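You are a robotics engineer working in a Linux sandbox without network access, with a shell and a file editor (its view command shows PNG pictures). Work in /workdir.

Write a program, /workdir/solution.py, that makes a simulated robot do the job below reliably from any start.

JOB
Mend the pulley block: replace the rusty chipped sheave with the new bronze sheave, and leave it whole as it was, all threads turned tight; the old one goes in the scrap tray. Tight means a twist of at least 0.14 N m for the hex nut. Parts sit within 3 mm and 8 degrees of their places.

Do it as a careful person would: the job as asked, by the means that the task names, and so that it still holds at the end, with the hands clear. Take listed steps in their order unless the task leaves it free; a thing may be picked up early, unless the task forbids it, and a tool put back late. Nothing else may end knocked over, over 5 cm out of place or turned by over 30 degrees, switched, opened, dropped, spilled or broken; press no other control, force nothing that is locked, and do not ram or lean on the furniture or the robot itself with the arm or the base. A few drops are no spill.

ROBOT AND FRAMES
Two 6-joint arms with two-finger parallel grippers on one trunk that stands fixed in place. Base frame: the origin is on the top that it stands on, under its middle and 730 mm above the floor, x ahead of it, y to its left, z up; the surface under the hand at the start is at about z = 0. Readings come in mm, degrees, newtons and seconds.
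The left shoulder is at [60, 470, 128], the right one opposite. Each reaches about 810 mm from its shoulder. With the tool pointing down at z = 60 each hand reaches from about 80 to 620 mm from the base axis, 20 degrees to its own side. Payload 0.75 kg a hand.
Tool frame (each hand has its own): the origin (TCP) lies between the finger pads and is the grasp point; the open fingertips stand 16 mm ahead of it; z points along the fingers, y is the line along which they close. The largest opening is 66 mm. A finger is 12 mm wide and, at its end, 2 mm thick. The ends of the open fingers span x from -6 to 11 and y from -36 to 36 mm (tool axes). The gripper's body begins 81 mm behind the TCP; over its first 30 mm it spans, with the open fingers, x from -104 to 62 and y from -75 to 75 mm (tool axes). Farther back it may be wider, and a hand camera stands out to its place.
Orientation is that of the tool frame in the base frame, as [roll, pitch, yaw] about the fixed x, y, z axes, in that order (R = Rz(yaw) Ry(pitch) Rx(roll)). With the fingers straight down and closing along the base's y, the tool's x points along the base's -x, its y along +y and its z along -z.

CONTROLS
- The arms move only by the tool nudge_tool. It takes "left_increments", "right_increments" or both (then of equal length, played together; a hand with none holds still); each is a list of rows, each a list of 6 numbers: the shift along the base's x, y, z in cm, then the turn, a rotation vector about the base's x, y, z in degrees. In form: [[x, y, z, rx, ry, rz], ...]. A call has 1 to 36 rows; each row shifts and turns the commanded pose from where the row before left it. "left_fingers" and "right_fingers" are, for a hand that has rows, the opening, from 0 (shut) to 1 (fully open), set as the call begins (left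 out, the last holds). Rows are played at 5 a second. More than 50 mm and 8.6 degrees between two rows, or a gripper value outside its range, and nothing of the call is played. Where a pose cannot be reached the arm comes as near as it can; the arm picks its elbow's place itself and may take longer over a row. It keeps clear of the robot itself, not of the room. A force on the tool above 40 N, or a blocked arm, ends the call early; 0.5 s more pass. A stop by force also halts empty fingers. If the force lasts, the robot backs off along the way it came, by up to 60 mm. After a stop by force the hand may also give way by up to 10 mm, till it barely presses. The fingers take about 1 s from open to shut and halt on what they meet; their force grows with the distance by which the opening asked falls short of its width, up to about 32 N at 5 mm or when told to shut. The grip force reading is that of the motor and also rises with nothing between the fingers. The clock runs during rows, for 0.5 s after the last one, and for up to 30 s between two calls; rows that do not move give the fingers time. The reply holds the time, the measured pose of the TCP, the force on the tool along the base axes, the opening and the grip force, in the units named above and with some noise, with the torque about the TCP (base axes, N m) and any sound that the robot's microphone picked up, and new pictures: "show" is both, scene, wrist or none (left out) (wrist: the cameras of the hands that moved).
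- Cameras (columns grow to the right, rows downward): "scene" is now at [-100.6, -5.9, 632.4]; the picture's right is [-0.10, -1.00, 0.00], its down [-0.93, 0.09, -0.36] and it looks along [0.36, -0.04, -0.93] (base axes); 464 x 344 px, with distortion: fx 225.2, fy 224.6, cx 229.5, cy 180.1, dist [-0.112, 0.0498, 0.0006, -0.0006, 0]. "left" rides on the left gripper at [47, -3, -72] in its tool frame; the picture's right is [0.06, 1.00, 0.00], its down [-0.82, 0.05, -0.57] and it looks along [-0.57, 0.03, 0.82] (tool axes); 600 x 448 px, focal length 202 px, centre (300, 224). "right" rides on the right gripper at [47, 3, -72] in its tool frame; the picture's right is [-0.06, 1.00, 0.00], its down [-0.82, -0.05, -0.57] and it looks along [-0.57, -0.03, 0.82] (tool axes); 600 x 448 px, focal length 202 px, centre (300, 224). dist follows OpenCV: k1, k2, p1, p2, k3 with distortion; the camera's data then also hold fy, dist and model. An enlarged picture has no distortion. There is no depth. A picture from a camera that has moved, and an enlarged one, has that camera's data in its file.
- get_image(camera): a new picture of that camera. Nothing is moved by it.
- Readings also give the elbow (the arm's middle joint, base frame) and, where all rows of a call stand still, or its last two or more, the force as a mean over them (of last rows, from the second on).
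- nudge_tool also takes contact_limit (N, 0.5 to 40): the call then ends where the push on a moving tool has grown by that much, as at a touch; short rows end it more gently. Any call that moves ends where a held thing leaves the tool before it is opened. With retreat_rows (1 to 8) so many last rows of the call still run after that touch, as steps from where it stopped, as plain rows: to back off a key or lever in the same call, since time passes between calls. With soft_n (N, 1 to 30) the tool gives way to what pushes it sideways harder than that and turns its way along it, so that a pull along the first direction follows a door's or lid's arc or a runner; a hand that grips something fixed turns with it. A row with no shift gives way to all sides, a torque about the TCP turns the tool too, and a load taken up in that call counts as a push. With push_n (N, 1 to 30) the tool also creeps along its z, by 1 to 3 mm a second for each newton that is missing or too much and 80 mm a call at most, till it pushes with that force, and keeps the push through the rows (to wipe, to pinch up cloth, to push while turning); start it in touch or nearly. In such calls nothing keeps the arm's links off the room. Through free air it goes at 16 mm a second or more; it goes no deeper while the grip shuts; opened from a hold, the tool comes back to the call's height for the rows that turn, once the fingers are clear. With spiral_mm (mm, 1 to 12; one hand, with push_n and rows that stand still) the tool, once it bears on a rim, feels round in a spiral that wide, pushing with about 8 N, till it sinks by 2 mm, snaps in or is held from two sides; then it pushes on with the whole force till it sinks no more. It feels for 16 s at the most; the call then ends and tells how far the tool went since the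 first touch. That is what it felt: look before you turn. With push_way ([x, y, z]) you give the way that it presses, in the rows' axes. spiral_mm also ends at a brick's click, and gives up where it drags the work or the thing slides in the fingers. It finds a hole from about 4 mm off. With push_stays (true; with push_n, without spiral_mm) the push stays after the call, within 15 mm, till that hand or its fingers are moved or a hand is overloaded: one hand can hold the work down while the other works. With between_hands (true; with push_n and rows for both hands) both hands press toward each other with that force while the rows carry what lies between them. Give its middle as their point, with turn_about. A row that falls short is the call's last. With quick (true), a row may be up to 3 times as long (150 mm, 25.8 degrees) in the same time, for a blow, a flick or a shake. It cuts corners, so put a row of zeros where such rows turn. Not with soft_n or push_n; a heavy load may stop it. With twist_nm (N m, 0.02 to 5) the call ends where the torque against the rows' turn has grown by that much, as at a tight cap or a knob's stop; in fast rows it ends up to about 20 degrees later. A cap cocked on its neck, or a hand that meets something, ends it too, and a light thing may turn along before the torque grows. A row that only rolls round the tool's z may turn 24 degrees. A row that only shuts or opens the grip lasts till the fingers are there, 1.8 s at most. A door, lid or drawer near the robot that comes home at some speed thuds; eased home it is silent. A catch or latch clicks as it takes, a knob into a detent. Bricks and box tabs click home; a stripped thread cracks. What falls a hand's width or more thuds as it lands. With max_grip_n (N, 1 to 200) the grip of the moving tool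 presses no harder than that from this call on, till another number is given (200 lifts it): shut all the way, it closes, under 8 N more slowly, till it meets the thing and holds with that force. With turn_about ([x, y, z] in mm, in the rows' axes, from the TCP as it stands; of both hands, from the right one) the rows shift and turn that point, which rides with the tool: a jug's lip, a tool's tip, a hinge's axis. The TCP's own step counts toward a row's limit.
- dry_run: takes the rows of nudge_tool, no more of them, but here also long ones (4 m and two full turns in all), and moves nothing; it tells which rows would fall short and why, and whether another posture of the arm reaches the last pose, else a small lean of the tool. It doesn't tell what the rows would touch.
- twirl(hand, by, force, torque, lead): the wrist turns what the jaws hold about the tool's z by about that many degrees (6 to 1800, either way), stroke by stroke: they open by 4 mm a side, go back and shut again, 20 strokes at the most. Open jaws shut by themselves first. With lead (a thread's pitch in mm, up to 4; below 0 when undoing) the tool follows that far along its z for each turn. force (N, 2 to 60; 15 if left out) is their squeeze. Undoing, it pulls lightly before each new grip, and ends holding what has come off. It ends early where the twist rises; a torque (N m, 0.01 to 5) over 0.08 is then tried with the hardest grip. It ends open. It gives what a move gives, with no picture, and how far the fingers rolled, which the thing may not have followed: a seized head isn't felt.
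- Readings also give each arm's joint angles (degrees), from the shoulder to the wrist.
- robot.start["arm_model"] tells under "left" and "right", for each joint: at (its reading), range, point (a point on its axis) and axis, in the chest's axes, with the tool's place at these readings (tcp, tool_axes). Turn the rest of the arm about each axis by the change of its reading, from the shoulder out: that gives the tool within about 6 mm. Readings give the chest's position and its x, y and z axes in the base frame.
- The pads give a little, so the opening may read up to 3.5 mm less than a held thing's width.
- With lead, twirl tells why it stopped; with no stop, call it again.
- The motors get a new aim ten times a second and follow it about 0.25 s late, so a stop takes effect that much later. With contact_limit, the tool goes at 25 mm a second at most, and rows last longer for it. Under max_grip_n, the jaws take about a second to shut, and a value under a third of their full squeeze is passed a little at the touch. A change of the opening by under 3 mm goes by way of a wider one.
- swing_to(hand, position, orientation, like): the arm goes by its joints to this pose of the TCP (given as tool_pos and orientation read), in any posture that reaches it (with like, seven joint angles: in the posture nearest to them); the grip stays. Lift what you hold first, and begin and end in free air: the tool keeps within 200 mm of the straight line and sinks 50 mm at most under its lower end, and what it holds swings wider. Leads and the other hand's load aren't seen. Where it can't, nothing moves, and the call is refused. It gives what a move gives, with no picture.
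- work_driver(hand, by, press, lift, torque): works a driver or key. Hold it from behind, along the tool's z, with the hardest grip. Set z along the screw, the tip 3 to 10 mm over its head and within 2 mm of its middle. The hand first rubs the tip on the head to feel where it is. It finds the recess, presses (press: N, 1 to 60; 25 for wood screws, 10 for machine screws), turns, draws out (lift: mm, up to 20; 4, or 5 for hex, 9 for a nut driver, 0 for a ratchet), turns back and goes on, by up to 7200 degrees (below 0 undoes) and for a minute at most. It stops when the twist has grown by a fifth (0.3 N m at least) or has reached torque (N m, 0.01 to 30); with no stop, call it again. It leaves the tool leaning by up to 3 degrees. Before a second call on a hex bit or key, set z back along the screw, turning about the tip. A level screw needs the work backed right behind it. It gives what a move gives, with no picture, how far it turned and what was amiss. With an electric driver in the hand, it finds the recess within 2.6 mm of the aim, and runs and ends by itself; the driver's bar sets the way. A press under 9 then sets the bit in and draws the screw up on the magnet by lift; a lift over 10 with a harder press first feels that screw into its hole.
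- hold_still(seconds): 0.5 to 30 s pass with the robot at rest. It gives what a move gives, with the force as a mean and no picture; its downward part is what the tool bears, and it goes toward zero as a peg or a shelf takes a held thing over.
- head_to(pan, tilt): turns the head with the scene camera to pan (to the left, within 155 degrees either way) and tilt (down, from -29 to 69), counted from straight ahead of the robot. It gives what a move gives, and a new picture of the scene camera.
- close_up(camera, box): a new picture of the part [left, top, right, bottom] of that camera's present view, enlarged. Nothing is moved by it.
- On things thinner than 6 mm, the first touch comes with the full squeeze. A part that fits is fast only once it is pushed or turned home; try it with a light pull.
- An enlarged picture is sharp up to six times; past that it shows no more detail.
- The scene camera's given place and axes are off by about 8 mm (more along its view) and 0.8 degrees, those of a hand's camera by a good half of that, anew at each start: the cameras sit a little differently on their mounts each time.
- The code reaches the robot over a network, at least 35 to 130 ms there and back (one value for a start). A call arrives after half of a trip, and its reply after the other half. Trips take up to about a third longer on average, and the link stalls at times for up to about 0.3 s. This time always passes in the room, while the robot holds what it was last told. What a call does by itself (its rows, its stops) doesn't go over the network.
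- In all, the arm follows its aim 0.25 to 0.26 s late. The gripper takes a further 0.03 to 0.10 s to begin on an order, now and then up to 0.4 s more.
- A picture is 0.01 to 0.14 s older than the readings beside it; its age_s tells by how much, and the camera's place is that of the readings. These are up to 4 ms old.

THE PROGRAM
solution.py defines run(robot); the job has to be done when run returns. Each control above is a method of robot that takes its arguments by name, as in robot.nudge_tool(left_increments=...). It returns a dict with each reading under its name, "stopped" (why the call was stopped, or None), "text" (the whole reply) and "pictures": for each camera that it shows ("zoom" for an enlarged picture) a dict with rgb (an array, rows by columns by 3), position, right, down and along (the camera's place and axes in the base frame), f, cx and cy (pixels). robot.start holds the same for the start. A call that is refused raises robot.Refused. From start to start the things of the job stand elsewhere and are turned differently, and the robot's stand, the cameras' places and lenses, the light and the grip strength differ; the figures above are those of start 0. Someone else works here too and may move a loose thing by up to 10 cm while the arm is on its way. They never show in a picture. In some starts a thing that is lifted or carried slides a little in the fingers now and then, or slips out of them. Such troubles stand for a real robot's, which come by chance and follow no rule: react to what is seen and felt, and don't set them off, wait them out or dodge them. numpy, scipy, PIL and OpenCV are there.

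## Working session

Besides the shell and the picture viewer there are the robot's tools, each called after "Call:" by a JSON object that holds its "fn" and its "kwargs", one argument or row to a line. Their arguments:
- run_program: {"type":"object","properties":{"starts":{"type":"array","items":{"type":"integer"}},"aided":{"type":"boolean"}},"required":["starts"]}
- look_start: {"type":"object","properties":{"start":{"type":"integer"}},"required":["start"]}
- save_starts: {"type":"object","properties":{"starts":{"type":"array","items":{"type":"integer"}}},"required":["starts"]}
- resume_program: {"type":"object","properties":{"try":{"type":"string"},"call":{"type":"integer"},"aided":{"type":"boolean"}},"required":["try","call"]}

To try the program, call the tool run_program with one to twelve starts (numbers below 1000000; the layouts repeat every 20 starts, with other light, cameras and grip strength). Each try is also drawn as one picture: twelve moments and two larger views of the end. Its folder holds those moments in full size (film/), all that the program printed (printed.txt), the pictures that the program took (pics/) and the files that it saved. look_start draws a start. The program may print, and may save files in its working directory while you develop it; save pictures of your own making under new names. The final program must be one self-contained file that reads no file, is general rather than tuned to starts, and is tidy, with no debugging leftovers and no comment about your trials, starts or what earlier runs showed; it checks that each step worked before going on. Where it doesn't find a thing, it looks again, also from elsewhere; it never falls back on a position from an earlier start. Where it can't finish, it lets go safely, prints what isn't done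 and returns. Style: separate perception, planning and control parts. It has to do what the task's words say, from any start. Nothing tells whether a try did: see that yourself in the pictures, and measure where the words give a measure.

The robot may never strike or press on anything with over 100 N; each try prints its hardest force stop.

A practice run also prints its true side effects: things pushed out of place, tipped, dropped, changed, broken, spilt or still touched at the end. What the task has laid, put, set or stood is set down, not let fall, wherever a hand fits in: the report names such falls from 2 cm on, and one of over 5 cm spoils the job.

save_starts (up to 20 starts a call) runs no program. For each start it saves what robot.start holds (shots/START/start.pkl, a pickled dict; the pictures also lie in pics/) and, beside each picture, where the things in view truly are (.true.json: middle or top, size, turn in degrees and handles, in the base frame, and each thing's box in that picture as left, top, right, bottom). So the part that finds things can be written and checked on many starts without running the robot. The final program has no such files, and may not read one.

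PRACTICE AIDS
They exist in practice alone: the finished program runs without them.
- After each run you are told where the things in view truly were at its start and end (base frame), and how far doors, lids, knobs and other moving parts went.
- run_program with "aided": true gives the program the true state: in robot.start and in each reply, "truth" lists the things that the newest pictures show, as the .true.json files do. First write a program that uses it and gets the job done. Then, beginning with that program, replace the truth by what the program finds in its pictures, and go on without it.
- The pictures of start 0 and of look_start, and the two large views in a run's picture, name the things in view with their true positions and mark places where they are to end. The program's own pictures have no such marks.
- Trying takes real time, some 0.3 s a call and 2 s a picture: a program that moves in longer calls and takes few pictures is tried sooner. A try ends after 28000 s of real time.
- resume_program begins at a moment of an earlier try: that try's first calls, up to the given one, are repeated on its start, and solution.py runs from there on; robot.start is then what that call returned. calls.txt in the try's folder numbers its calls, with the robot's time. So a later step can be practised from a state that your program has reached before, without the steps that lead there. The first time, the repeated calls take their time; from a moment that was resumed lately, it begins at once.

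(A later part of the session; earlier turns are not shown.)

```bash
cd /workdir && sed -n 1,520p solution.py
```

```text
"""Mends a pulley block: takes it apart, scraps its rusty sheave, fits the bronze one and screws it together again.

Perception fits outlines of the parts to the pictures. Planning chooses hands, headings, routes and free
spots. Control moves the soft arms by sight and touch. The job ties them together and repeats a step that fails.
"""
import cv2
import numpy as np
from scipy.optimize import least_squares
from scipy.spatial.transform import Rotation


class Trouble(Exception):
    """A step of the job did not work."""


# ======================================================================================
# Geometry and kinematics (mm; angles in radians unless a name or docstring says degrees)
# ======================================================================================

DEG = np.pi / 180
UP = np.array([0.0, 0.0, 1.0])
JOINTS = [0, 1, 3, 4, 5, 6]  # the six real joints among the seven readings


def exp_rot(vector):
    return Rotation.from_rotvec(vector).as_matrix()


def log_rot(matrix):
    return Rotation.from_matrix(matrix).as_rotvec()


def unit(vector):
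    return vector / np.linalg.norm(vector)


def shortest_turn(a, b):
    """The rotation vector that takes the unit vector a to b."""
    axis = np.cross(a, b)
    sine = np.linalg.norm(axis)
    return axis * np.arctan2(sine, a @ b) / max(sine, 1e-12)


def pose(position=(0, 0, 0), rotation=np.eye(3)):
    result = np.eye(4)
    result[:3, :3] = rotation
    result[:3, 3] = position
    return result


def inverse(frame):
    return pose(-frame[:3, :3].T @ frame[:3, 3], frame[:3, :3].T)


def apply(frame, points):
    return np.asarray(points, float) @ frame[:3, :3].T + frame[:3, 3]


def level(xy, yaw=0.0, z=0.0):
    """Pose of a thing that lies flat."""
    return pose((xy[0], xy[1], z), exp_rot(UP * yaw))


def pointing_down(xy, z, yaw):
    """Tool pose with the fingers down and the tool's x (the camera's side) heading along yaw."""
    return pose((xy[0], xy[1], z), exp_rot(UP * yaw) @ np.diag([1.0, -1.0, -1.0]))


def raised(frame, height):
    return pose(UP * height) @ frame


def backed(tool, way):
    """The tool's pose drawn back along its fingers."""
    return tool @ pose(UP * -way)


def heading(frame):
    return np.arctan2(frame[1, 0], frame[0, 0])


def direction(yaw):
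    return np.array([np.cos(yaw), np.sin(yaw)])


def wrap(angle, period=2 * np.pi):
    return (angle + period / 2) % period - period / 2


def distance(a, b):
    return float(np.linalg.norm(np.asarray(a)[:2] - np.asarray(b)[:2]))


def difference(target, frame):
    """Shift and rotation vector, in base axes, that take frame to target."""
    return np.r_[target[:3, 3] - frame[:3, 3], log_rot(target[:3, :3] @ frame[:3, :3].T)]


def displaced(frame, step):
    return pose(frame[:3, 3] + step[:3], exp_rot(step[3:]) @ frame[:3, :3])


def along_sight(eye, point, height):
    """Where the line of sight from eye through point is at this height."""
    return eye + (point - eye) * (height - eye[2]) / (point[2] - eye[2])


def box_around(frame, half_x, half_y, top):
    return apply(frame, [(x, y, z) for x in (-half_x, half_x) for y in (-half_y, half_y) for z in (0, top)])


def polygon(radius, count):
    return radius * direction(np.arange(count) * 2 * np.pi / count).T


def rectangle(half_x, half_y):
    return np.array([(1, -1), (1, 1), (-1, 1), (-1, -1)]) * (half_x, half_y)


def tilt(frame):
    return np.arccos(min(1.0, abs(frame[2, 2])))


class Chain:
    """Forward and inverse kinematics of one arm."""

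    def __init__(self, start, side):
        model = start["arm_model"][side]
        chest = np.array(start["chest position"])
        axes, tool_axes = np.array(model["axis"])[JOINTS], np.array(model["tool_axes"])
        self.senses = np.r_[np.ones(5), np.sign(axes[5] @ tool_axes[2])]  # the last joint counts about the tool's z
        self.rest = self.angles_of(model["at"])
        self.limits = np.array(model["range"])[JOINTS] * DEG
        self.points = np.array(model["point"])[JOINTS] + chest
        self.axes = axes * (self.senses / np.linalg.norm(axes, axis=1))[:, None]
        self.tool = pose(np.array(model["tcp"]) + chest, exp_rot(log_rot(tool_axes.T)))
        self.shoulder = self.points[1]
        self.hand_length = np.linalg.norm(self.tool[:3, 3] - self.points[4])
        self.length = np.linalg.norm(self.points[2] - self.shoulder) + np.linalg.norm(self.points[4] - self.points[2])

    def angles_of(self, readings):
        return np.array(readings)[JOINTS] * self.senses * DEG

    def forward(self, angles):
        """Tool pose and Jacobian."""
        frame, axes, points = np.eye(4), [], []
        for axis, point, turn in zip(self.axes, self.points, exp_rot(self.axes * (angles - self.rest)[:, None])):
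            axes.append(frame[:3, :3] @ axis)
            points.append(apply(frame, point))
            frame = frame @ pose(point - turn @ point, turn)
        frame = frame @ self.tool
        return frame, np.vstack([np.cross(axes, frame[:3, 3] - points).T, np.transpose(axes)])

    def solve(self, target, seed):
        """Joint angles near seed that reach target, or None."""
        angles = np.array(seed, float)
        for _ in range(60):
            frame, jacobian = self.forward(angles)
            step = np.linalg.lstsq(jacobian, difference(target, frame), rcond=None)[0]
            size = np.abs(step).max()
            if size < 1e-6:
                return angles
            angles += step * min(1.0, 0.3 / size)
        return None

    def allows(self, angles):
        margin = np.array([3, 3, 6, 3, 3, 2]) * DEG
        return ((angles > self.limits[:, 0] + margin) & (angles < self.limits[:, 1] - margin)).all()

    def spare_reach(self, target):
        """How much farther the wrist could go from the shoulder with the tool at target."""
        wrist = target[:3, 3] - target[:3, 2] * self.hand_length
        return self.length - np.linalg.norm(wrist - self.shoulder)


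# ======================================================================================
# Perception: pictures, outlines of the parts, and fitting the one to the other
# ======================================================================================

# How an edge shows: by colour weights whose sum is higher inside it, or by any change of colour.
RED, GREY, DARK, ANY = np.float32([(1, -1.15, 0), (-1, 0, 1), (-0.33, -0.34, -0.33), (0, 0, 0)])
HUE_STRESS = np.float32(3 * np.eye(3) - 2 / 3)  # a change of hue counts thrice as much as one of shade


class View:
    """One picture with its camera's data."""

    def __init__(self, picture):
        self.rgb = picture["rgb"].astype(np.float32)
        self.size = np.array(self.rgb.shape[1::-1])
        self.focal = np.array([picture["f"], picture.get("fy", picture["f"])], float)
        self.centre = np.array([picture["cx"], picture["cy"]]) - 0.5
        self.dist = picture.get("dist")
        axes = np.array([picture["right"], picture["down"], picture["along"]]).T
        self.camera = pose(picture["position"], exp_rot(log_rot(axes)))
        self.hidden = np.zeros(self.rgb.shape[:2], np.uint8)
        self._blurred = {}

    def pixels(self, points):
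        """Pixels of points given in the camera's frame."""
        flat = points[..., :2] / np.maximum(points[..., 2:], 1.0)
        if self.dist is not None:
            r2 = (flat ** 2).sum(-1, keepdims=True)
            flat = flat * (1 + self.dist[0] * r2 + self.dist[1] * r2 ** 2)
        return flat * self.focal + self.centre

    def project(self, points):
        """Pixels of points given in the base frame."""
        return self.pixels(apply(inverse(self.camera), points))

    def sample(self, pixels, blur=1.0):
        blur = round(blur, 1)
        if blur not in self._blurred:
            self._blurred[blur] = cv2.GaussianBlur(self.rgb, (0, 0), blur)
        return cv2.remap(self._blurred[blur], pixels.astype(np.float32), None, cv2.INTER_LINEAR,
                         borderMode=cv2.BORDER_REPLICATE)

    def remove_shading(self):
        """Leaves the colours, but makes shadows and highlights equally bright."""
        shades = cv2.GaussianBlur(self.rgb, (0, 0), 1.0) + 8
        self.rgb, self._blurred = 130 * shades / shades.mean(-1, keepdims=True), {}

    def hide(self, polygon, margin=3):
        """Marks a part of the picture as covered by something nearer."""
        corners = np.clip(polygon, -20000, 20000).astype(np.int32).reshape(1, -1, 2)
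        cv2.fillPoly(self.hidden, corners, 1)
        cv2.polylines(self.hidden, corners, True, 1, 2 * margin)

    def hide_behind(self, points):
        self.hide(cv2.convexHull(self.project(points).astype(np.float32)))

    def shows(self, pixels):
        index = np.clip(np.round(pixels), 0, self.size - 1).astype(int)
        inside = ((pixels > 3) & (pixels < self.size - 4)).all(-1)
        return inside & (self.hidden[index[..., 1], index[..., 0]] == 0)


class Outline:
    """Points along a part's edges, in the part's frame.

    Edges run anticlockwise about their face; slack is how far (mm) an edge may lie off.
    """

    def __init__(self, least_share=0.55):
        self.least_share = least_share  # of the points that must meet an edge for the part to count as seen
        self.points, self.tangents = np.zeros((0, 3)), np.zeros((0, 3))
        self.looks, self.slack = np.zeros((0, 3), np.float32), np.zeros(0)

    def add(self, points, tangents, look, slack=0.05, keep=None):
        if keep is not None:
            chosen = keep(points)
            points, tangents = points[chosen], tangents[chosen]
        self.points = np.vstack([self.points, points])
        self.tangents = np.vstack([self.tangents, tangents])
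        self.looks = np.vstack([self.looks, np.tile(look, (len(points), 1))])
        self.slack = np.append(self.slack, [slack] * len(points))

    def line(self, a, b, look, step=2.0, trim=1.5, **options):
        a, b = np.array(a, float), np.array(b, float)
        length = np.linalg.norm(b - a)
        along = np.linspace(trim, length - trim, max(2, int(length / step)))[:, None]
        self.add(a + along * (b - a) / length, np.tile((b - a) / length, (len(along), 1)), look, **options)

    def circle(self, centre, radius, look, count=24, **options):
        angle = np.arange(count) * 2 * np.pi / count
        cos, sin, zero = np.cos(angle), np.sin(angle), np.zeros(count)
        self.add(np.array(centre) + radius * np.c_[cos, sin, zero], np.c_[-sin, cos, zero], look, **options)

    def thin_out(self, count):
        every = max(1, len(self.points) // count)
        self.points, self.tangents = self.points[::every], self.tangents[::every]
        self.looks, self.slack = self.looks[::every], self.slack[::every]

    def in_view(self, view, relative):
        """Pixels, outward unit normals and pixels per mm, for the part at `relative` in the camera's frame."""
        points = apply(relative, self.points)
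        pixels = view.pixels(points)
        along = view.pixels(apply(relative, self.points + 0.1 * self.tangents)) - pixels
        along /= np.linalg.norm(along, axis=1)[:, None] + 1e-9
        return pixels, np.c_[-along[:, 1], along[:, 0]], view.focal[0] / np.maximum(points[:, 2], 1.0)

    def contrast(self, view, pixels, across, blur):
        """How strongly each edge shows at pixels (candidates x points x 2), over +- across."""
        change = view.sample(pixels - across, blur) - view.sample(pixels + across, blur)
        stressed = cv2.transform(change, HUE_STRESS)
        return np.where(self.looks.any(1), np.einsum("cpk,pk->cp", change, self.looks),
                        np.sqrt(np.einsum("cpk,cpk->cp", stressed, stressed) / 3))


def placement_scores(view, outline, relative, offsets, tolerance):
    """For each of the part's poses relative @ offsets, how well its edges meet the picture's."""
    _, normals, scale = outline.in_view(view, relative)
    reach = max(1.0, tolerance * np.median(scale))
    scores = []
    for batch in np.array_split(relative @ offsets, len(offsets) // 2000 + 1):
        pixels = view.pixels(outline.points @ batch[:, :3, :3].transpose(0, 2, 1) + batch[:, None, :3, 3])
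        steps = outline.contrast(view, pixels, normals * reach, max(1.0, reach / 2))
        scores.append((np.tanh(steps / 25) * view.shows(pixels)).mean(1))
    return np.concatenate(scores)


def best_placement(view, outline, relative, offsets, tolerance):
    return offsets[placement_scores(view, outline, relative, offsets, tolerance).argmax()]


def offset_grid(span, step, yaws=(0.0,), heights=(0.0,)):
    shifts = np.arange(-round(span / step), round(span / step) + 1) * step
    x, y, z, yaw = (axis.ravel() for axis in np.meshgrid(shifts, shifts, heights, yaws))
    offsets = np.tile(np.eye(4), (len(x), 1, 1))
    offsets[:, :3, :3] = exp_rot(UP * yaw[:, None])
    offsets[:, :3, 3] = np.c_[x, y, z]
    return offsets


def coarse_search(view, shape, relative, doubt, yaw_doubt, height_doubt=0.0, finest=0.8):
    """The offset, in a part's own frame, that best lays its outline on the picture; searched from coarse to fine."""
    found = np.eye(4)
    while True:
        outline = shape(inverse(relative @ found)[:3, 3])
        radius = np.linalg.norm(outline.points[:, :2], axis=1).max()
        step = max(finest, min(doubt, radius) / 7)
        yaw_step = min(8 * DEG, 1.5 * step / radius)
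        yaws = np.arange(-round(yaw_doubt / yaw_step), round(yaw_doubt / yaw_step) + 1) * yaw_step
        heights = np.arange(-int(height_doubt / step / 3), int(height_doubt / step / 3) + 1) * step * 3
        found = found @ best_placement(view, outline, relative @ found, offset_grid(doubt, step, yaws, heights), step)
        if step <= finest:
            return found
        doubt, yaw_doubt, height_doubt = 2 * step, min(yaw_doubt, 1.5 * yaw_step), min(height_doubt, 4 * step)


def edge_candidates(view, outline, pixels, normals, span):
    """For each outline point, the offsets (pixels) along its normal of up to three clear edges."""
    offsets = np.arange(-span - 1, span + 1.01, 0.5)
    steps = outline.contrast(view, pixels + offsets[:, None, None] * normals, normals * 0.5, 1.0).T
    before, here, after = steps[:, :-2], steps[:, 1:-1], steps[:, 2:]
    strength = np.where((here >= before) & (here > after) & (here > 2.5), here, 0.0)
    place = offsets[1:-1] + 0.25 * (before - after) / np.minimum(before - 2 * here + after, -1e-6)
    order = np.argsort(-strength, axis=1)[:, :3]
    strength, place = np.take_along_axis(strength, order, 1), np.take_along_axis(place, order, 1)
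    return np.where(strength > 0.35 * strength[:, :1], place, 1e3)


class Fit:
    """Robust fit of some parameters, with a Gaussian prior about zero, to the edges in a picture.

    place(parameters) gives the part's pose in the camera's frame, and shape(eye) its outline as
    seen from a point in its own frame. spans are the search widths (mm) of the successive rounds.
    """

    POINTS_PER_MEASUREMENT = 8.0  # neighbouring edge points share their errors

    def __init__(self, view, shape, place, prior, start, spans):
        self.values = np.array(start, float)
        weight_of_prior = np.linalg.inv(prior)
        nudges = np.diag(np.sqrt(np.diag(prior)) * 1e-3)
        for span in spans:
            relative = place(self.values)
            outline = shape(inverse(relative)[:3, 3])
            pixels, normals, scale = outline.in_view(view, relative)
            shown = view.shows(pixels)
            width = max(2.0, (span + 2 * outline.slack.min()) * np.median(scale))
            candidates = edge_candidates(view, outline, pixels, normals, width)
            slopes = np.transpose([((view.pixels(apply(place(self.values + nudge), outline.points)) - pixels)
                                    * normals).sum(1) / nudge.max() for nudge in nudges])
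            noise = np.hypot(0.3, outline.slack * scale)
            change = np.zeros(len(start))
            for softness in (0.6, 0.4, 0.25, 0.2):
                misses = candidates - (slopes @ change)[:, None]
                miss = np.take_along_axis(misses, np.abs(misses).argmin(1)[:, None], 1)[:, 0]
                trust = shown / (1 + (miss / np.maximum(softness * width, 2 * noise)) ** 2) ** 2
                weights = trust / noise ** 2 / self.POINTS_PER_MEASUREMENT
                information = slopes.T @ (slopes * weights[:, None]) + weight_of_prior
                change += np.linalg.solve(information, slopes.T @ (weights * miss)
                                          - weight_of_prior @ (self.values + change))
            self.values += change
        self.covariance = np.linalg.inv(information)
        self.outline, self.relative = outline, place(self.values)
        self.met = shown & (np.abs(miss) < 3 * noise)
        self.matches = int(self.met.sum())
        self.share = self.matches / max(1, shown.sum())
        self.good = self.matches >= 30 and self.share >= outline.least_share


def fit_level(view, shape, guess, doubt, yaw_doubt, height_doubt):
    """Pose of a part that lies level near guess, with the camera where the view has it; and the fit."""
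    relative = inverse(view.camera) @ guess
    found = relative @ coarse_search(view, shape, relative, doubt, yaw_doubt, min(doubt, height_doubt))
    fits = []
    for farther in 0.0, 0.02, -0.02, 0.04, -0.04:  # the camera's place is least sure along its view
        start = pose(found[:3, 3] * farther) @ found
        start = inverse(relative) @ start @ coarse_search(view, shape, start, 4.0, 2 * DEG)
        fits.append(Fit(view, shape, lambda values: relative @ level(values[:2], values[3], values[2]),
                        np.diag([doubt, doubt, 12.0, 1.0]) ** 2, np.r_[start[:3, 3], heading(start)],
                        (1.5, 1.0, 0.6, 0.4)))
        if fits[-1].share > 0.8:
            break
    fit = max(fits, key=lambda fit: fit.share)
    return view.camera @ fit.relative, fit


def edge_on(relative):
    """Whether a part at this pose in the camera's frame shows too little of its face to be told."""
    return unit(inverse(relative)[:3, 3])[2] < 0.2


def fit_free(view, shape, guess, doubt, yaw_doubt):
    """Pose of a part that lies near guess and may lean, with the camera where the view has it; and the fit."""
    relative = inverse(view.camera) @ guess
    start = relative @ coarse_search(view, shape, relative, doubt, yaw_doubt, doubt)
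    prior = np.diag([30.0, 30.0, 30.0, 15 * DEG, 15 * DEG, 4 * yaw_doubt + 1e-3]) ** 2
    fit = max((Fit(view, shape, lambda values: start @ pose(values[:3], exp_rot(values[3:])), prior, np.zeros(6),
                   wide + (1.5, 1.0, 0.6, 0.4)) for wide in ((4.0, 3.0, 2.0), (2.0,))), key=lambda fit: fit.share)
    fit.good &= fit.share > 0.66 and not edge_on(fit.relative)
    return view.camera @ fit.relative, fit


def attitudes(part):
    """The poses about its own middle in which a fallen part may lie."""
    yaws, pitches = [0.0], range(-70, 71, 10)
    if part.period:
        yaws, pitches = heading(part.pose) + np.arange(-part.period / 2, part.period / 2, 6 * DEG), (-16, 0, 16)
    leans = exp_rot(np.array([(roll, pitch, 0) for roll in range(-70, 71, 10) for pitch in pitches]) * DEG)
    return [level((0, 0), yaw) @ pose(rotation=lean) @ pose(UP * -part.height / 2)
            for lean in leans if lean[2, 2] > 0.3 for yaw in yaws]


def leaning_guesses(view, part, middle, doubt, foot, count):
    """The few poses, leaning or level, that best suit the picture of a part whose lowest point is at the height foot.

    The part's middle is seen about where the point middle is.
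    """
    shifts, guesses = offset_grid(doubt, 2.5), []
    for attitude in attitudes(part):
        guess = pose(along_sight(view.camera[:3, 3], middle, foot - part.foot(attitude))) @ attitude
        relative = inverse(view.camera) @ guess
        if not edge_on(relative):
            outline, offsets = part.outline(inverse(relative)[:3, 3]), inverse(attitude) @ shifts @ attitude
            outline.thin_out(80)
            scores = placement_scores(view, outline, relative, offsets, 2.0)
            guesses.append((scores.max(), guess @ offsets[scores.argmax()]))
    return [guess for _, guess in sorted(guesses, key=lambda pair: -pair[0])[:count]]


# ---- The parts' outlines as seen from an eye. Each part has its origin in the middle of its underside. ----

CHEEK_CORNERS = np.array([(66, -13), (66, 13), (30, 29), (-30, 29), (-66, 13), (-66, -13), (-30, -29), (30, -29)])
STRAP_CORNERS = rectangle(61.75, 11.9)
TRAY_CORNERS = rectangle(54.5, 59.5)
NUT_CORNERS = polygon(13.1 / np.sqrt(3), 6)
SHEAVE_SEAT, SHEAVE_HEIGHT, SHEAVE_RADIUS = 7.0, 20.0, 28.0
CHEEK_SEAT, CHEEK_HEIGHT = 28.5, 12.0
NUT_SEAT, NUT_HEIGHT = 40.5, 6.5
STUD_X, STUD_TOP, PIN_TOP = 46.0, 50.8, 39.9
TRAY_FLOOR, TRAY_RIM = 4.0, 21.5
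FINGERTIP = 16.0


def sides(corners, eye):
    """Each side of a convex polygon, and how far the eye stands out beyond it."""
    for a, b in zip(corners, np.roll(corners, -1, axis=0)):
        outward = np.array([b[1] - a[1], a[0] - b[0]]) / np.linalg.norm(b - a)
        yield a, b, (eye[:2] - a) @ outward


def seen_past(eye, posts):
    """A test for points that no round upright post (x, radius, bottom, top) hides from the eye."""
    def seen(points):
        clear = np.ones(len(points), bool)
        for x, radius, bottom, top in posts:
            for z in np.linspace(bottom, top, 7):
                ray = points + (eye - points) * ((z - points[:, 2]) / (eye[2] - points[:, 2]))[:, None]
                clear &= (z < points[:, 2] + 1.5) | (np.hypot(ray[:, 0] - x, ray[:, 1]) > radius + 1)
        return clear
    return seen


def add_cheek(outline, eye, seat, foot):
    """The cheek's edges; on the eye's side, the red ends at the height foot."""
    for a, b, beyond in sides(CHEEK_CORNERS, eye):
        if beyond >= 0:
            outline.line((*a, foot), (*b, foot), RED, slack=0.1 + foot * beyond / eye[2])
        elif a[0] != b[0] or -beyond < 0.35 * (eye[2] - seat):
            outline.line((*a, seat + 4.1), (*b, seat + 4.1), RED)
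    for a, b, beyond in sides(STRAP_CORNERS, eye):
        slant = beyond / (eye[2] - seat)
        z = seat + (11.5 if slant < 0.8 else 6.2)  # seen from high up in good light, its side mirrors the red
        outline.line((*a, z), (*b, z), -RED if a[0] != b[0] or slant > -0.35 else ANY,
                     step=4.5 if 0.1 < slant < 0.8 else 2.0, slack=0.05 if slant < 0 else 0.3)


def add_tips(outline):
    outline.circle((0, 0, PIN_TOP), 4.93, ANY)
    for end in (-1, 1):
        outline.circle((end * STUD_X, 0, STUD_TOP), 3.15, ANY, count=12, slack=0.1)


def closed_block_outline(eye):
    outline = Outline()
    add_cheek(outline, eye, CHEEK_SEAT, 2.5)
    add_tips(outline)
    return outline


def open_block_outline(eye, with_sheave=False):
    outline = Outline()
    posts = [(0, 6, SHEAVE_SEAT, PIN_TOP)] + [(0, SHEAVE_RADIUS, SHEAVE_SEAT, 26)] * with_sheave
    for end in (-1, 1):
        posts += [(end * STUD_X, 11, SHEAVE_SEAT, CHEEK_SEAT), (end * STUD_X, 4, CHEEK_SEAT, STUD_TOP)]
        posts += [(end * x, 8, 12, 22) for x in (60, 72)]  # the hook's shank, at either end
    seen = seen_past(eye, posts)
    for a, b, beyond in sides(CHEEK_CORNERS, eye):
        z, slack = (6.2, 0.05) if beyond < 0 else (2.5, 0.1 + 2.5 * beyond / eye[2])
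        outline.line((*a, z), (*b, z), RED, slack=slack, keep=seen)
    for end in (-1, 1):
        outline.circle((end * STUD_X, 0, CHEEK_SEAT - 0.2), 11, ANY, count=30, keep=seen)
    if with_sheave:
        outline.circle((0, 0, SHEAVE_SEAT + 18.8), SHEAVE_RADIUS, ANY, count=60, slack=0.25, keep=seen)
    add_tips(outline)
    return outline
```

View /workdir/v/m.png

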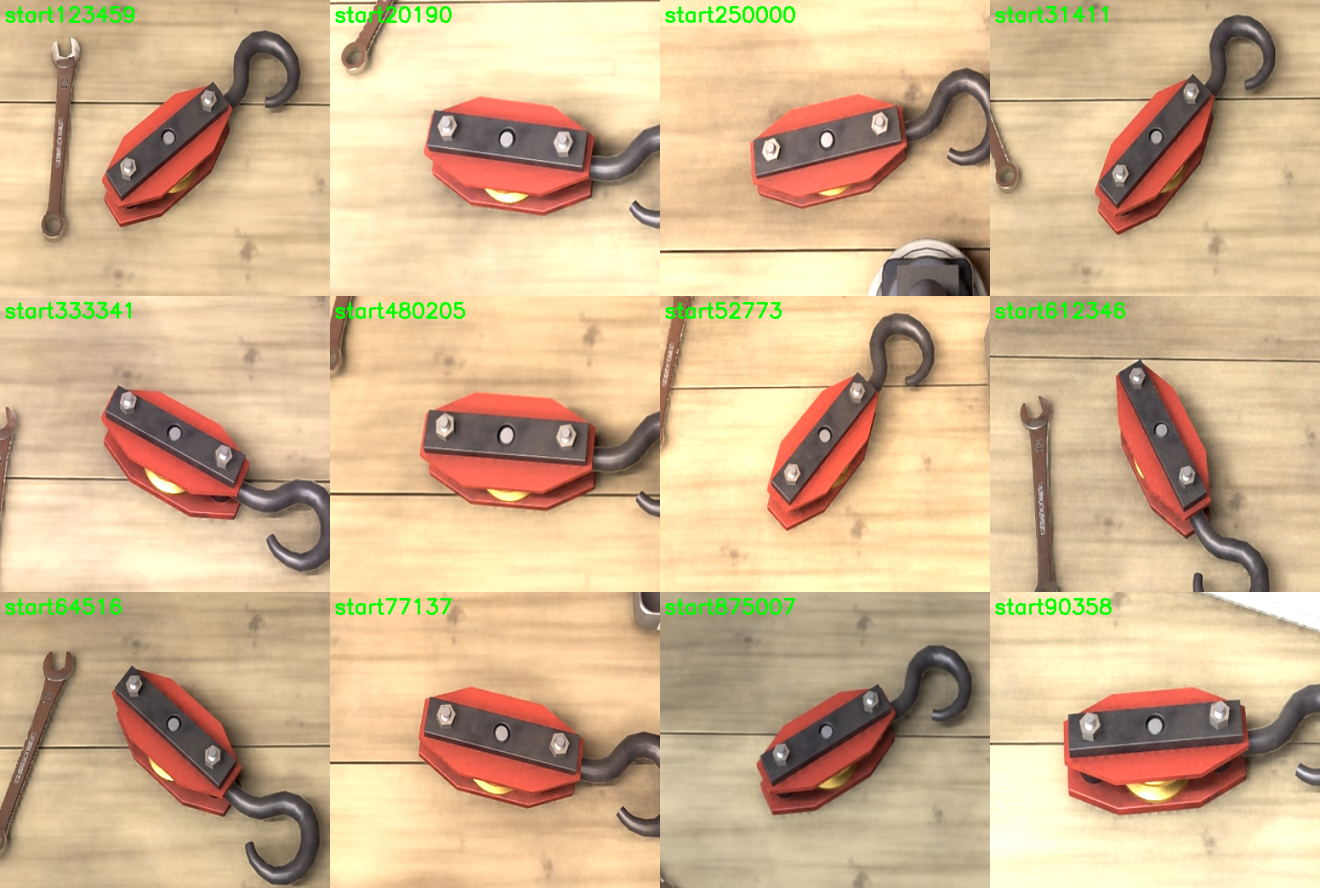

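```bash
cd /workdir && sed -n 520,1000p solution.py
```

```text
def block_with_sheave_outline(eye):
    return open_block_outline(eye, with_sheave=True)


def stud_outline(eye):
    outline = Outline(least_share=0.72)
    for radius, z in (3.0, STUD_TOP), (4.0, STUD_TOP - 1):
        outline.circle((0, 0, z), radius, ANY, count=32, slack=0.08)
    return outline


def cheek_outline(eye):
    outline = Outline()
    add_cheek(outline, eye, 0.0, 1.0)
    for x, radius in (-STUD_X, 4.8), (0, 6.85), (STUD_X, 4.8):
        outline.circle((x, 0, CHEEK_HEIGHT), radius, ANY)
    return outline


def sheave_outline(eye):
    outline = Outline(least_share=0.62)

    def facing(points):
        return points[:, :2] @ eye[:2] > SHEAVE_RADIUS ** 2

    outline.circle((0, 0, 19.0), SHEAVE_RADIUS, ANY, count=90, keep=lambda points: ~facing(points))
    outline.circle((0, 0, 2.2), SHEAVE_RADIUS, ANY, count=90, keep=facing, slack=0.2)
    outline.circle((0, 0, SHEAVE_HEIGHT), 6.4, ANY, count=36)
    return outline


def nut_outline(eye):
    outline = Outline(least_share=0.61)
    for a, b, beyond in sides(NUT_CORNERS, eye):
        outline.line((*a, NUT_HEIGHT), (*b, NUT_HEIGHT), ANY, step=0.7, trim=0.8)
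        if beyond > 0.1 * eye[2]:
            outline.line((*a, 0), (*b, 0), ANY, step=1.4, trim=0.8, slack=0.15)
    return outline


def loose_nut_outline(eye):
    outline = nut_outline(eye)
    outline.circle((0, 0, NUT_HEIGHT), 4.3, ANY, count=30)
    return outline


def tray_outline(eye):
    outline = Outline()
    for a, b, beyond in sides(TRAY_CORNERS, eye):
        z, slack = (TRAY_RIM, 0.8) if beyond < 0 else (4.0, 1.0)
        outline.line((*a, z), (*b, z), GREY, trim=12, slack=slack)
    return outline


def finger_corners(opening, side, outer=26.0, inner=40.0):
    """A finger's silhouette in the tool's frame: down its outer edge, across its tip, up its inner edge."""
    y = opening / 2 - 0.13
    back, near, far = np.array([(8.3, y + 2.0, FINGERTIP), (8.3, y, FINGERTIP), (-1.5, y, FINGERTIP)])
    corners = [back + outer * np.array([0.204, 0.433, -1]), back, near, far, far + inner * np.array([-0.36, 0.101, -1])]
    return np.array(corners) * (1, side, 1)


def fingers_outline(opening):
    outline = Outline()
    for side in (1, -1):
        corners = finger_corners(opening, side)
        for first in (0, 2, 3):
            outline.line(*corners[first:first + 2][::side], DARK, step=0.7 if first == 2 else 1.2, slack=0.0)
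    return outline


# ---- The things of the job, and what is known of them ----

class Thing:
    """Something on the table. Its pose is None until it has been seen."""

    name, colour, outline = "", "", None
    corners, height = None, 0.0
    period = np.pi  # the least turn after which it looks the same
    columns = []  # its bulk, roughly, as round uprights (x, y, radius, top)
    pose, mounted = None, False
    fallen = False  # whether it may be leaning, or lying on something

    @property
    def radius(self):
        return np.linalg.norm(self.corners, axis=1).max()

    def hull(self, frame):
        return apply(frame, [(*corner, z) for corner in self.corners for z in (0, self.height)])

    def foot(self, frame):
        return self.hull(frame)[:, 2].min()

    def surroundings(self, frame, margin):
        return box_around(frame, *(self.corners.max(0) + margin), self.height)


class Tray(Thing):
    name, colour, outline = "scrap tray", "grey", staticmethod(tray_outline)
    corners, height = TRAY_CORNERS, 26.0
    columns = [(*spot, 3, 24) for spot in np.vstack(np.linspace(corners, np.roll(corners, 1, axis=0), 12))]

    def holds(self, part):
        if part.mounted or tilt(part.pose) > 10 * DEG:
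            return False
        return (np.abs(apply(inverse(self.pose), part.pose[:3, 3])[:2]) < 32).all()


class Part(Thing):
    """A thing that is taken off the block or put on it. While it is mounted, the block's pose gives its own."""

    width = opening = 0.0  # of the fingers: on it, and to go round it
    grip_height = grip_ahead = 0.0  # of the fingertips above its underside; of its middle along the tool's x
    grip_play = 1.5  # how far off its middle the fingers may shut
    weight = 0.0  # N
    entry = 0.0  # height of the tips of the posts that it goes over
    holes = [(0.0, 0.0, 0.0)]
    steps_aside = [(0.0, 0.0, 0.0)]  # moves of the tool after which the camera sees past it to its posts

    def __init__(self, name, seat, mounted):
        self.name, self.seat, self.mounted = name, seat, mounted

    @property
    def columns(self):
        return [(x, y, self.corners[:, 1].max(), self.height) for x, y, _ in [(0, 0, 0), *self.holes]]

    @property
    def hover_height(self):
        """From the grasp up to where the fingers are just clear."""
        return self.height + 7 - self.grip_height * (not self.mounted)

    def lose(self):
        """Notes that it is no longer known how the part lies."""
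        self.mounted, self.fallen = False, True

    def grasp(self, frame, yaw, pitch=0.0):
        """The tool's pose for gripping the part at frame, heading as near to yaw as its shape allows."""
        turn = yaw - heading(frame)
        if self.period:
            turn -= wrap(turn, self.period)
        tips = pointing_down((0, 0), self.grip_height + 4 * abs(np.sin(pitch)), turn)
        return frame @ tips @ pose(rotation=exp_rot((0, pitch, 0))) @ pose((-self.grip_ahead, 0, -FINGERTIP))


class Sheave(Part):
    outline, corners, height, period = staticmethod(sheave_outline), polygon(28.5, 16), SHEAVE_HEIGHT, 0.0
    width, opening, grip_height, grip_ahead, weight, entry = 55.2, 66.0, 2.8, 2.5, 3.2, PIN_TOP
    turns_on_seat = (0.0, np.pi)  # the fingers fit only beside the block's long sides

    def __init__(self, name, colour, mounted):
        super().__init__(name, pose(UP * SHEAVE_SEAT), mounted)
        self.colour = colour


class Cheek(Part):
    colour, outline, corners, height = "red", staticmethod(cheek_outline), CHEEK_CORNERS, CHEEK_HEIGHT
    width, opening, grip_height, grip_ahead, weight, entry = 23.7, 40.0, 6.6, 3.0, 3.7, STUD_TOP
    holes = [(-STUD_X, 0.0, 0.0), (STUD_X, 0.0, 0.0)]
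    steps_aside = [(-22.0, -66.0, 0.0), (-22.0, 66.0, 0.0)]
    turns_on_seat = (0.0,)

    def __init__(self):
        super().__init__("upper cheek", pose(UP * CHEEK_SEAT), True)


class Nut(Part):
    outline, corners, height, period = staticmethod(loose_nut_outline), NUT_CORNERS, NUT_HEIGHT, 60 * DEG
    width, opening, grip_play, entry = 12.0, 32.0, 0.7, STUD_TOP
    steps_aside = [(-25.0, 0.0, 0.0)]
    PITCH, THREAD = 1.25, 7.5

    def __init__(self, name, end):
        super().__init__(name, pose((end * STUD_X, 0, NUT_SEAT)), True)
        self.turns_on_seat = np.pi * (end > 0) + np.arange(-90, 91, 30) * DEG  # with the camera over the block
        self.lift = 0.0  # how far up its thread it stands

    def lose(self):
        self.mounted = False

    @property
    def grip_height(self):
        return max(3.1, self.lift + 0.3) if self.mounted else 1.3

    @property
    def height_play(self):
        """How far off that height the fingers may shut."""
        return 0.8 + 0.2 * max(0.0, self.lift)


class Block(Thing):
    """The lower cheek with its hook, studs and pin."""

    name, colour, corners, height = "pulley block", "red", CHEEK_CORNERS, STUD_TOP
    columns = [(end * x, 0, radius, top) for end in (-1, 1) for x, radius, top in
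               [(0, 6, PIN_TOP), (STUD_X, 11, CHEEK_SEAT), (STUD_X, 4, STUD_TOP), (68, 8, 22), (84, 8, 22)]]

    def __init__(self, cheek, sheaves):
        self.cheek, self.sheaves = cheek, sheaves

    @property
    def outline(self):
        if self.cheek.mounted:
            return closed_block_outline
        return block_with_sheave_outline if any(sheave.mounted for sheave in self.sheaves) else open_block_outline

    def place_of(self, part):
        return self.pose @ part.seat if part.mounted else part.pose


# ---- Searching the whole table ----

def peaks(places, scores, spacing, count):
    """The best few of these places, no two nearer than spacing."""
    for _ in range(count):
        if scores.max() < 0.12:
            return
        best = places[scores.argmax()]
        yield best
        scores = scores * (np.linalg.norm(places - best, axis=1) > spacing)


class TableMap:
    """A picture laid onto the table, with each cell's colour judged against the wood's."""

    CELL = 2.0
    CORNER = np.array([-40.0, -480.0])
    CELLS = np.stack(np.meshgrid(np.arange(340), np.arange(500), indexing="ij"), -1) * CELL + CORNER

    def __init__(self, view, height):
        points = apply(inverse(view.camera), np.dstack([self.CELLS, np.full(self.CELLS.shape[:2], height)]))
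        pixels = view.pixels(points)
        self.seen = view.shows(pixels) & (points[..., 2] > 10)
        shades = np.log(view.sample(pixels, 0.6) + 8)
        within_reach = self.seen & (np.abs(self.CELLS - (250, 0)) < (200, 330)).all(-1)
        wood = np.median(shades[within_reach if within_reach.any() else self.seen], axis=0)
        red, green, blue = np.moveaxis(shades - wood, -1, 0)
        light = green - cv2.blur(np.clip(green, -0.3, 0.3), (41, 41))
        odd = (np.hypot(red - green, green - blue) > 0.14) | (np.abs(light) > 0.35)
        self.colours = {"red": (red - green > 0.25) & (green - blue < 0.1), "grey": red - blue < -0.17,
                        "rust": (red - green > 0.22) & (green - blue > 0.05),
                        "bronze": (green - blue > 0.22) & (red - green < 0.25)}
        self.bare = self.seen & ~odd
        taken = self.opened(~self.bare, 6)
        paper = self.opened(self.colours["grey"] & (green > 0.1), 16)
        self.room = np.minimum(self.distances(taken), self.distances(paper) - 50)
        leaflet = self.opened(1 - self.opened(1 - paper, 100), 130)
        self.past_leaflet = self.distances(1 - leaflet) - self.distances(leaflet)  # how far beyond its foot

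    def opened(self, mask, width):
        return cv2.morphologyEx(mask.astype(np.uint8), cv2.MORPH_OPEN, np.ones((int(width / self.CELL),) * 2))

    def distances(self, mask):
        return np.minimum(cv2.distanceTransform(1 - mask, cv2.DIST_L2, 5), 500) * self.CELL

    def share_of(self, mask, inner, outer):
        """For each cell, the share of the ring about it that is in mask."""
        offsets = np.arange(-int(outer / self.CELL), int(outer / self.CELL) + 1) * self.CELL
        radii = np.hypot(offsets, offsets[:, None])
        ring = ((radii >= inner) & (radii <= outer)).astype(np.float32)
        return cv2.filter2D(mask.astype(np.float32), -1, ring / ring.sum())

    def patches(self, thing, count):
        """The middles of the patches most like the thing in colour and size, with wood about them."""
        radius = np.linalg.norm(thing.corners, axis=1).mean() * 0.9
        scores = self.share_of(self.colours[thing.colour] & self.seen, 0, radius)
        scores *= np.maximum(self.share_of(self.bare, radius + 4, radius + 40), 0.7 * thing.fallen)
        scores = cv2.GaussianBlur(scores, (0, 0), 1 + radius / 20)
        return peaks(self.CELLS.reshape(-1, 2), scores.ravel(), radius * 0.7 if thing.fallen else radius + 8, count)

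    def at(self, values, points):
        """A map's values at these points."""
        cells = np.round((np.asarray(points)[..., :2] - self.CORNER) / self.CELL).astype(int)
        cells = np.clip(cells, 0, np.array(values.shape) - 1)
        return values[cells[..., 0], cells[..., 1]]

    def room_at(self, points):
        """How far each point is from anything that lies on the table."""
        return self.at(self.room, points)


class Camera:
    """The scene camera; and what all cameras can do."""

    HEIGHT_DOUBT = 0.0  # how much of an error in its own height shows in the size of things
    FALLEN_FEET = (0.0,)  # the heights at which a fallen part is sought, so far as they differ in its size

    def __init__(self, link, name):
        self.link, self.name = link, name
        self.whole = View(link.start["pictures"][name])

    @property
    def pose(self):
        return self.whole.camera

    def prepared(self, view):
        return view

    def picture(self):
        self.whole = View(self.link.call("get_image", camera=self.name)["pictures"][self.name])
        return self.prepared(self.whole)

    def enlarge(self, points):
        """An enlarged picture that holds these points of the base frame."""
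        pixels = self.whole.pixels(apply(inverse(self.pose), points))
        middle = (pixels.min(0) + pixels.max(0)) / 2
        low = np.clip(np.minimum(pixels.min(0) - 6, middle - 30), 0, self.whole.size - 60)
        high = np.clip(pixels.max(0) + 6, low + 60, self.whole.size)
        reply = self.link.call("close_up", camera=self.name, box=[int(edge) for edge in (*low, *high)])
        return View(reply["pictures"]["zoom"])

    def look_at(self, points):
        return self.prepared(self.enlarge(points))

    def examine(self, thing, guess, doubt, yaw_doubt, in_front=None):
        """How well the thing is seen to lie level near guess (0 if it is not), and its pose."""
        view = self.look_at(box_around(guess, thing.radius + doubt, thing.radius + doubt, thing.height))
        if in_front is not None:
            view.hide_behind(in_front)
        if thing.colour == "grey":
            view.remove_shading()
        found, fit = fit_level(view, thing.outline, guess, doubt, min(yaw_doubt, thing.period / 2), self.HEIGHT_DOUBT)
        if isinstance(thing, Tray):  # being nearly square, it is easily mistaken by a quarter turn
            turned = fit_level(view, thing.outline, found @ level((0, 0), np.pi / 2), 8.0, 0.0, self.HEIGHT_DOUBT)
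            found, fit = max((found, fit), turned, key=lambda result: result[1].matches)
        place = along_sight(view.camera[:3, 3], found[:3, 3], guess[2, 3])
        return fit.share * fit.good, level(place, heading(found), place[2])

    def examine_fallen(self, part, middle):
        """How well the part is seen about middle, however it leans (0 if it is not), and its pose."""
        doubt = 0.45 * part.radius
        view = self.look_at(box_around(level(middle), part.radius + doubt, part.radius + doubt, 40))
        fits = [fit_free(view, part.outline, guess, 3.0, min(4 * DEG, part.period))
                for foot in self.FALLEN_FEET for guess in leaning_guesses(view, part, middle, doubt, foot, 8)]
        share, found = max(((fit.share * fit.good, found) for found, fit in fits), key=lambda pair: pair[0])
        foot = part.foot(found)
        if foot < 15:  # it is taken to touch the table
            found[:3, 3] = along_sight(view.camera[:3, 3], found[:3, 3], found[2, 3] - foot)
        return share * (foot < STUD_TOP + 20), found

    def small_shapes(self, thing, middle, count):
        """The places about middle, with wood round them, whose edges are most like those of this small thing."""
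        view = self.look_at(box_around(level(middle), 125, 125, 0))
        relative = inverse(view.camera) @ level(middle)
        offsets = offset_grid(120, 1.5, np.arange(3) * thing.period / 3)
        places, table = offsets[:, :2, 3] + middle, TableMap(view, 0.0)
        scores = placement_scores(view, thing.outline(inverse(relative)[:3, 3]), relative, offsets, 1.0)
        scores *= table.at(table.share_of(table.bare | ~table.seen, thing.radius + 2, thing.radius + 12), places)
        return peaks(places, scores, 2 * thing.radius, count)

    def sightings(self, view, thing, middle, taken):
        """Examines the place where the thing was, then whatever looks like it."""
        if thing.pose is not None and not thing.fallen and view.shows(view.project(thing.pose[:3, 3])):
            yield self.examine(thing, thing.pose, 15.0, 30 * DEG)
        height = thing.height / 2 + 10 * thing.fallen
        places = TableMap(view, height).patches(thing, 6) if thing.colour else self.small_shapes(thing, middle, 5)
        for place in (place for place in places if view.shows(view.project((*place, 0.0)))):
            if thing.fallen:
                yield self.examine_fallen(thing, np.r_[place, height])
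            elif all(distance(place, other) > min(25.0, 2 * thing.radius) for other in taken):
                guess = level(place, 0.0 if thing.pose is None else heading(thing.pose))
                yield self.examine(thing, guess, 6 + thing.radius / 4, np.pi)

    def search(self, view, thing, middle, taken):
        """The thing's pose, but none at the places taken; or None. A small thing is looked for about middle only."""
        best = 0.0, None
        for sighting in self.sightings(view, thing, middle, taken):
            best = max(best, sighting, key=lambda result: result[0])
            if best[0] > 0.75:
                break
        return best[1]


class Scene:
    """What lies where, kept up to date with the scene camera."""

    GAZES = [(0, 62), (30, 55), (-30, 55)]  # the head's pan and tilt, degrees

    def __init__(self, link):
        self.link, self.camera = link, Camera(link, "scene")
        self.old, self.new = Sheave("rusty sheave", "rust", True), Sheave("bronze sheave", "bronze", False)
        self.nuts = [Nut("first nut", 1), Nut("second nut", -1)]
        self.cheek, self.tray = Cheek(), Tray()
        self.block = Block(self.cheek, (self.old, self.new))
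        self.table = None

    def loose_parts(self):
        return [part for part in (self.old, self.new, self.cheek, *self.nuts) if not part.mounted]

    def others(self, thing):
        return [other for other in (self.block, self.tray, *self.loose_parts())
                if other is not thing and other.pose is not None]

    def search(self, camera, view, thing, middle):
        """Updates the thing's pose from this camera. Tells whether it was seen."""
        taken = [other.pose[:3, 3] for other in self.others(thing) if other is not self.tray and thing is not self.tray]
        found = camera.search(view, thing, middle, taken)
        if found is not None:
            thing.pose = found
        return found is not None

    def survey(self, things):
        """Maps the table and looks for these things. Returns those that it does not see."""
        for pan, down in self.GAZES:
            view = self.camera.whole = View(self.link.call("head_to", pan=pan, tilt=down)["pictures"]["scene"])
            if pan == 0:
                self.table = TableMap(view, 0.0)
            things = [thing for thing in things
                      if not self.search(self.camera, view, thing, None if thing.pose is None else thing.pose[:2, 3])]
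            if not things:
                break
        return things


# ---- Looking closely ----

class HandCamera(Camera):
    """Finds parts relative to one hand, and learns from them how far the arm's readings are off."""

    HEIGHT_DOUBT, FALLEN_FEET = 10.0, (0.0, 33.0)
    ERROR_PRIOR = np.r_[np.array([0.8, 1.0, 1.2, 3.5, 3.0, 4.0]) * DEG, [3.0] * 3]
    ERROR_PLAY = np.r_[np.array([0.03, 0.03, 0.05, 0.1, 0.1, 0.1]) * DEG, [0.2] * 3]

    def __init__(self, link, arm):
        super().__init__(link, arm.side)
        self.arm = arm
        self.stated_mount = inverse(arm.tool) @ self.whole.camera
        self.mount = self.stated_mount
        self.covariance = np.diag(self.ERROR_PRIOR ** 2)
        self.last_angles, self.last_load = arm.angles, 0.0
        self.fit_mount(self.whole, 15.0)

    @property
    def pose(self):
        return self.arm.tool @ self.mount

    def prepared(self, view):
        """Gives the view its true place, and hides the fingers in it."""
        view.camera = self.pose
        for side in (1, -1):
            edge = view.pixels(apply(inverse(self.mount), finger_corners(self.arm.opening, side, 30.0, 75.0)))
            far = 10 * view.focal[0]
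            view.hide(np.vstack([edge, edge[-1] + (0, far), edge[0] + (side * far, -0.08 * far)]))
        return view

    def fit_mount(self, view, doubt):
        """Finds where the camera truly sits on the hand, from the outline of the fingers. Tells whether it could."""
        outline = fingers_outline(self.arm.opening)
        stated, known = inverse(self.stated_mount), inverse(self.mount)
        shifts = offset_grid(doubt, 1.0, heights=np.arange(-2 * doubt, 2 * doubt + 1, 3.0))
        start = difference(known @ best_placement(view, outline, known, self.mount @ shifts @ known, 1.2), stated)
        fit = Fit(view, lambda eye: outline, lambda values: displaced(stated, values),
                  np.diag(np.r_[3, 3, 6, [0.3 * DEG] * 3] ** 2), start, (2.5, 1.5, 1.0, 0.5, 0.5))
        if fit.share > 0.7:
            self.mount = inverse(fit.relative)
        return fit.share > 0.7

    def refine_mount(self):
        """Refines the mount by an enlarged picture of the open fingers."""
        view = self.enlarge(apply(self.arm.tool, fingers_outline(self.arm.opening).points))
        if not any(self.fit_mount(view, doubt) for doubt in (3.0, 15.0)) and self.mount is self.stated_mount:
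            raise Trouble(f"the {self.name} camera does not make out its fingers")

    def doubt_errors(self):
        self.covariance = np.diag(self.ERROR_PRIOR ** 2)

    def reconcile(self, sightings):
        """Corrects the arm's errors so that sightings (joint readings, place in the tool's frame) of a point agree."""
        arm, weight = self.arm, np.linalg.cholesky(np.linalg.inv(self.covariance)).T

        def misses(change):
            places = np.array([apply(arm.tool_at(angles, arm.errors + change), point) for angles, point in sightings])
            return np.r_[weight @ change, (places - places.mean(0) * (1, 1, 0)).ravel() / 0.5]

        result = least_squares(misses, np.zeros(9), x_scale=self.ERROR_PRIOR)
        arm.errors, self.covariance = arm.errors + result.x, np.linalg.inv(result.jac.T @ result.jac)

    def locate(self, view, shape, guess, doubt, yaw_doubt):
        """Pose of a part that lies level near guess, or None. Also corrects the arm's errors."""
        arm, angles = self.arm, self.arm.angles
```

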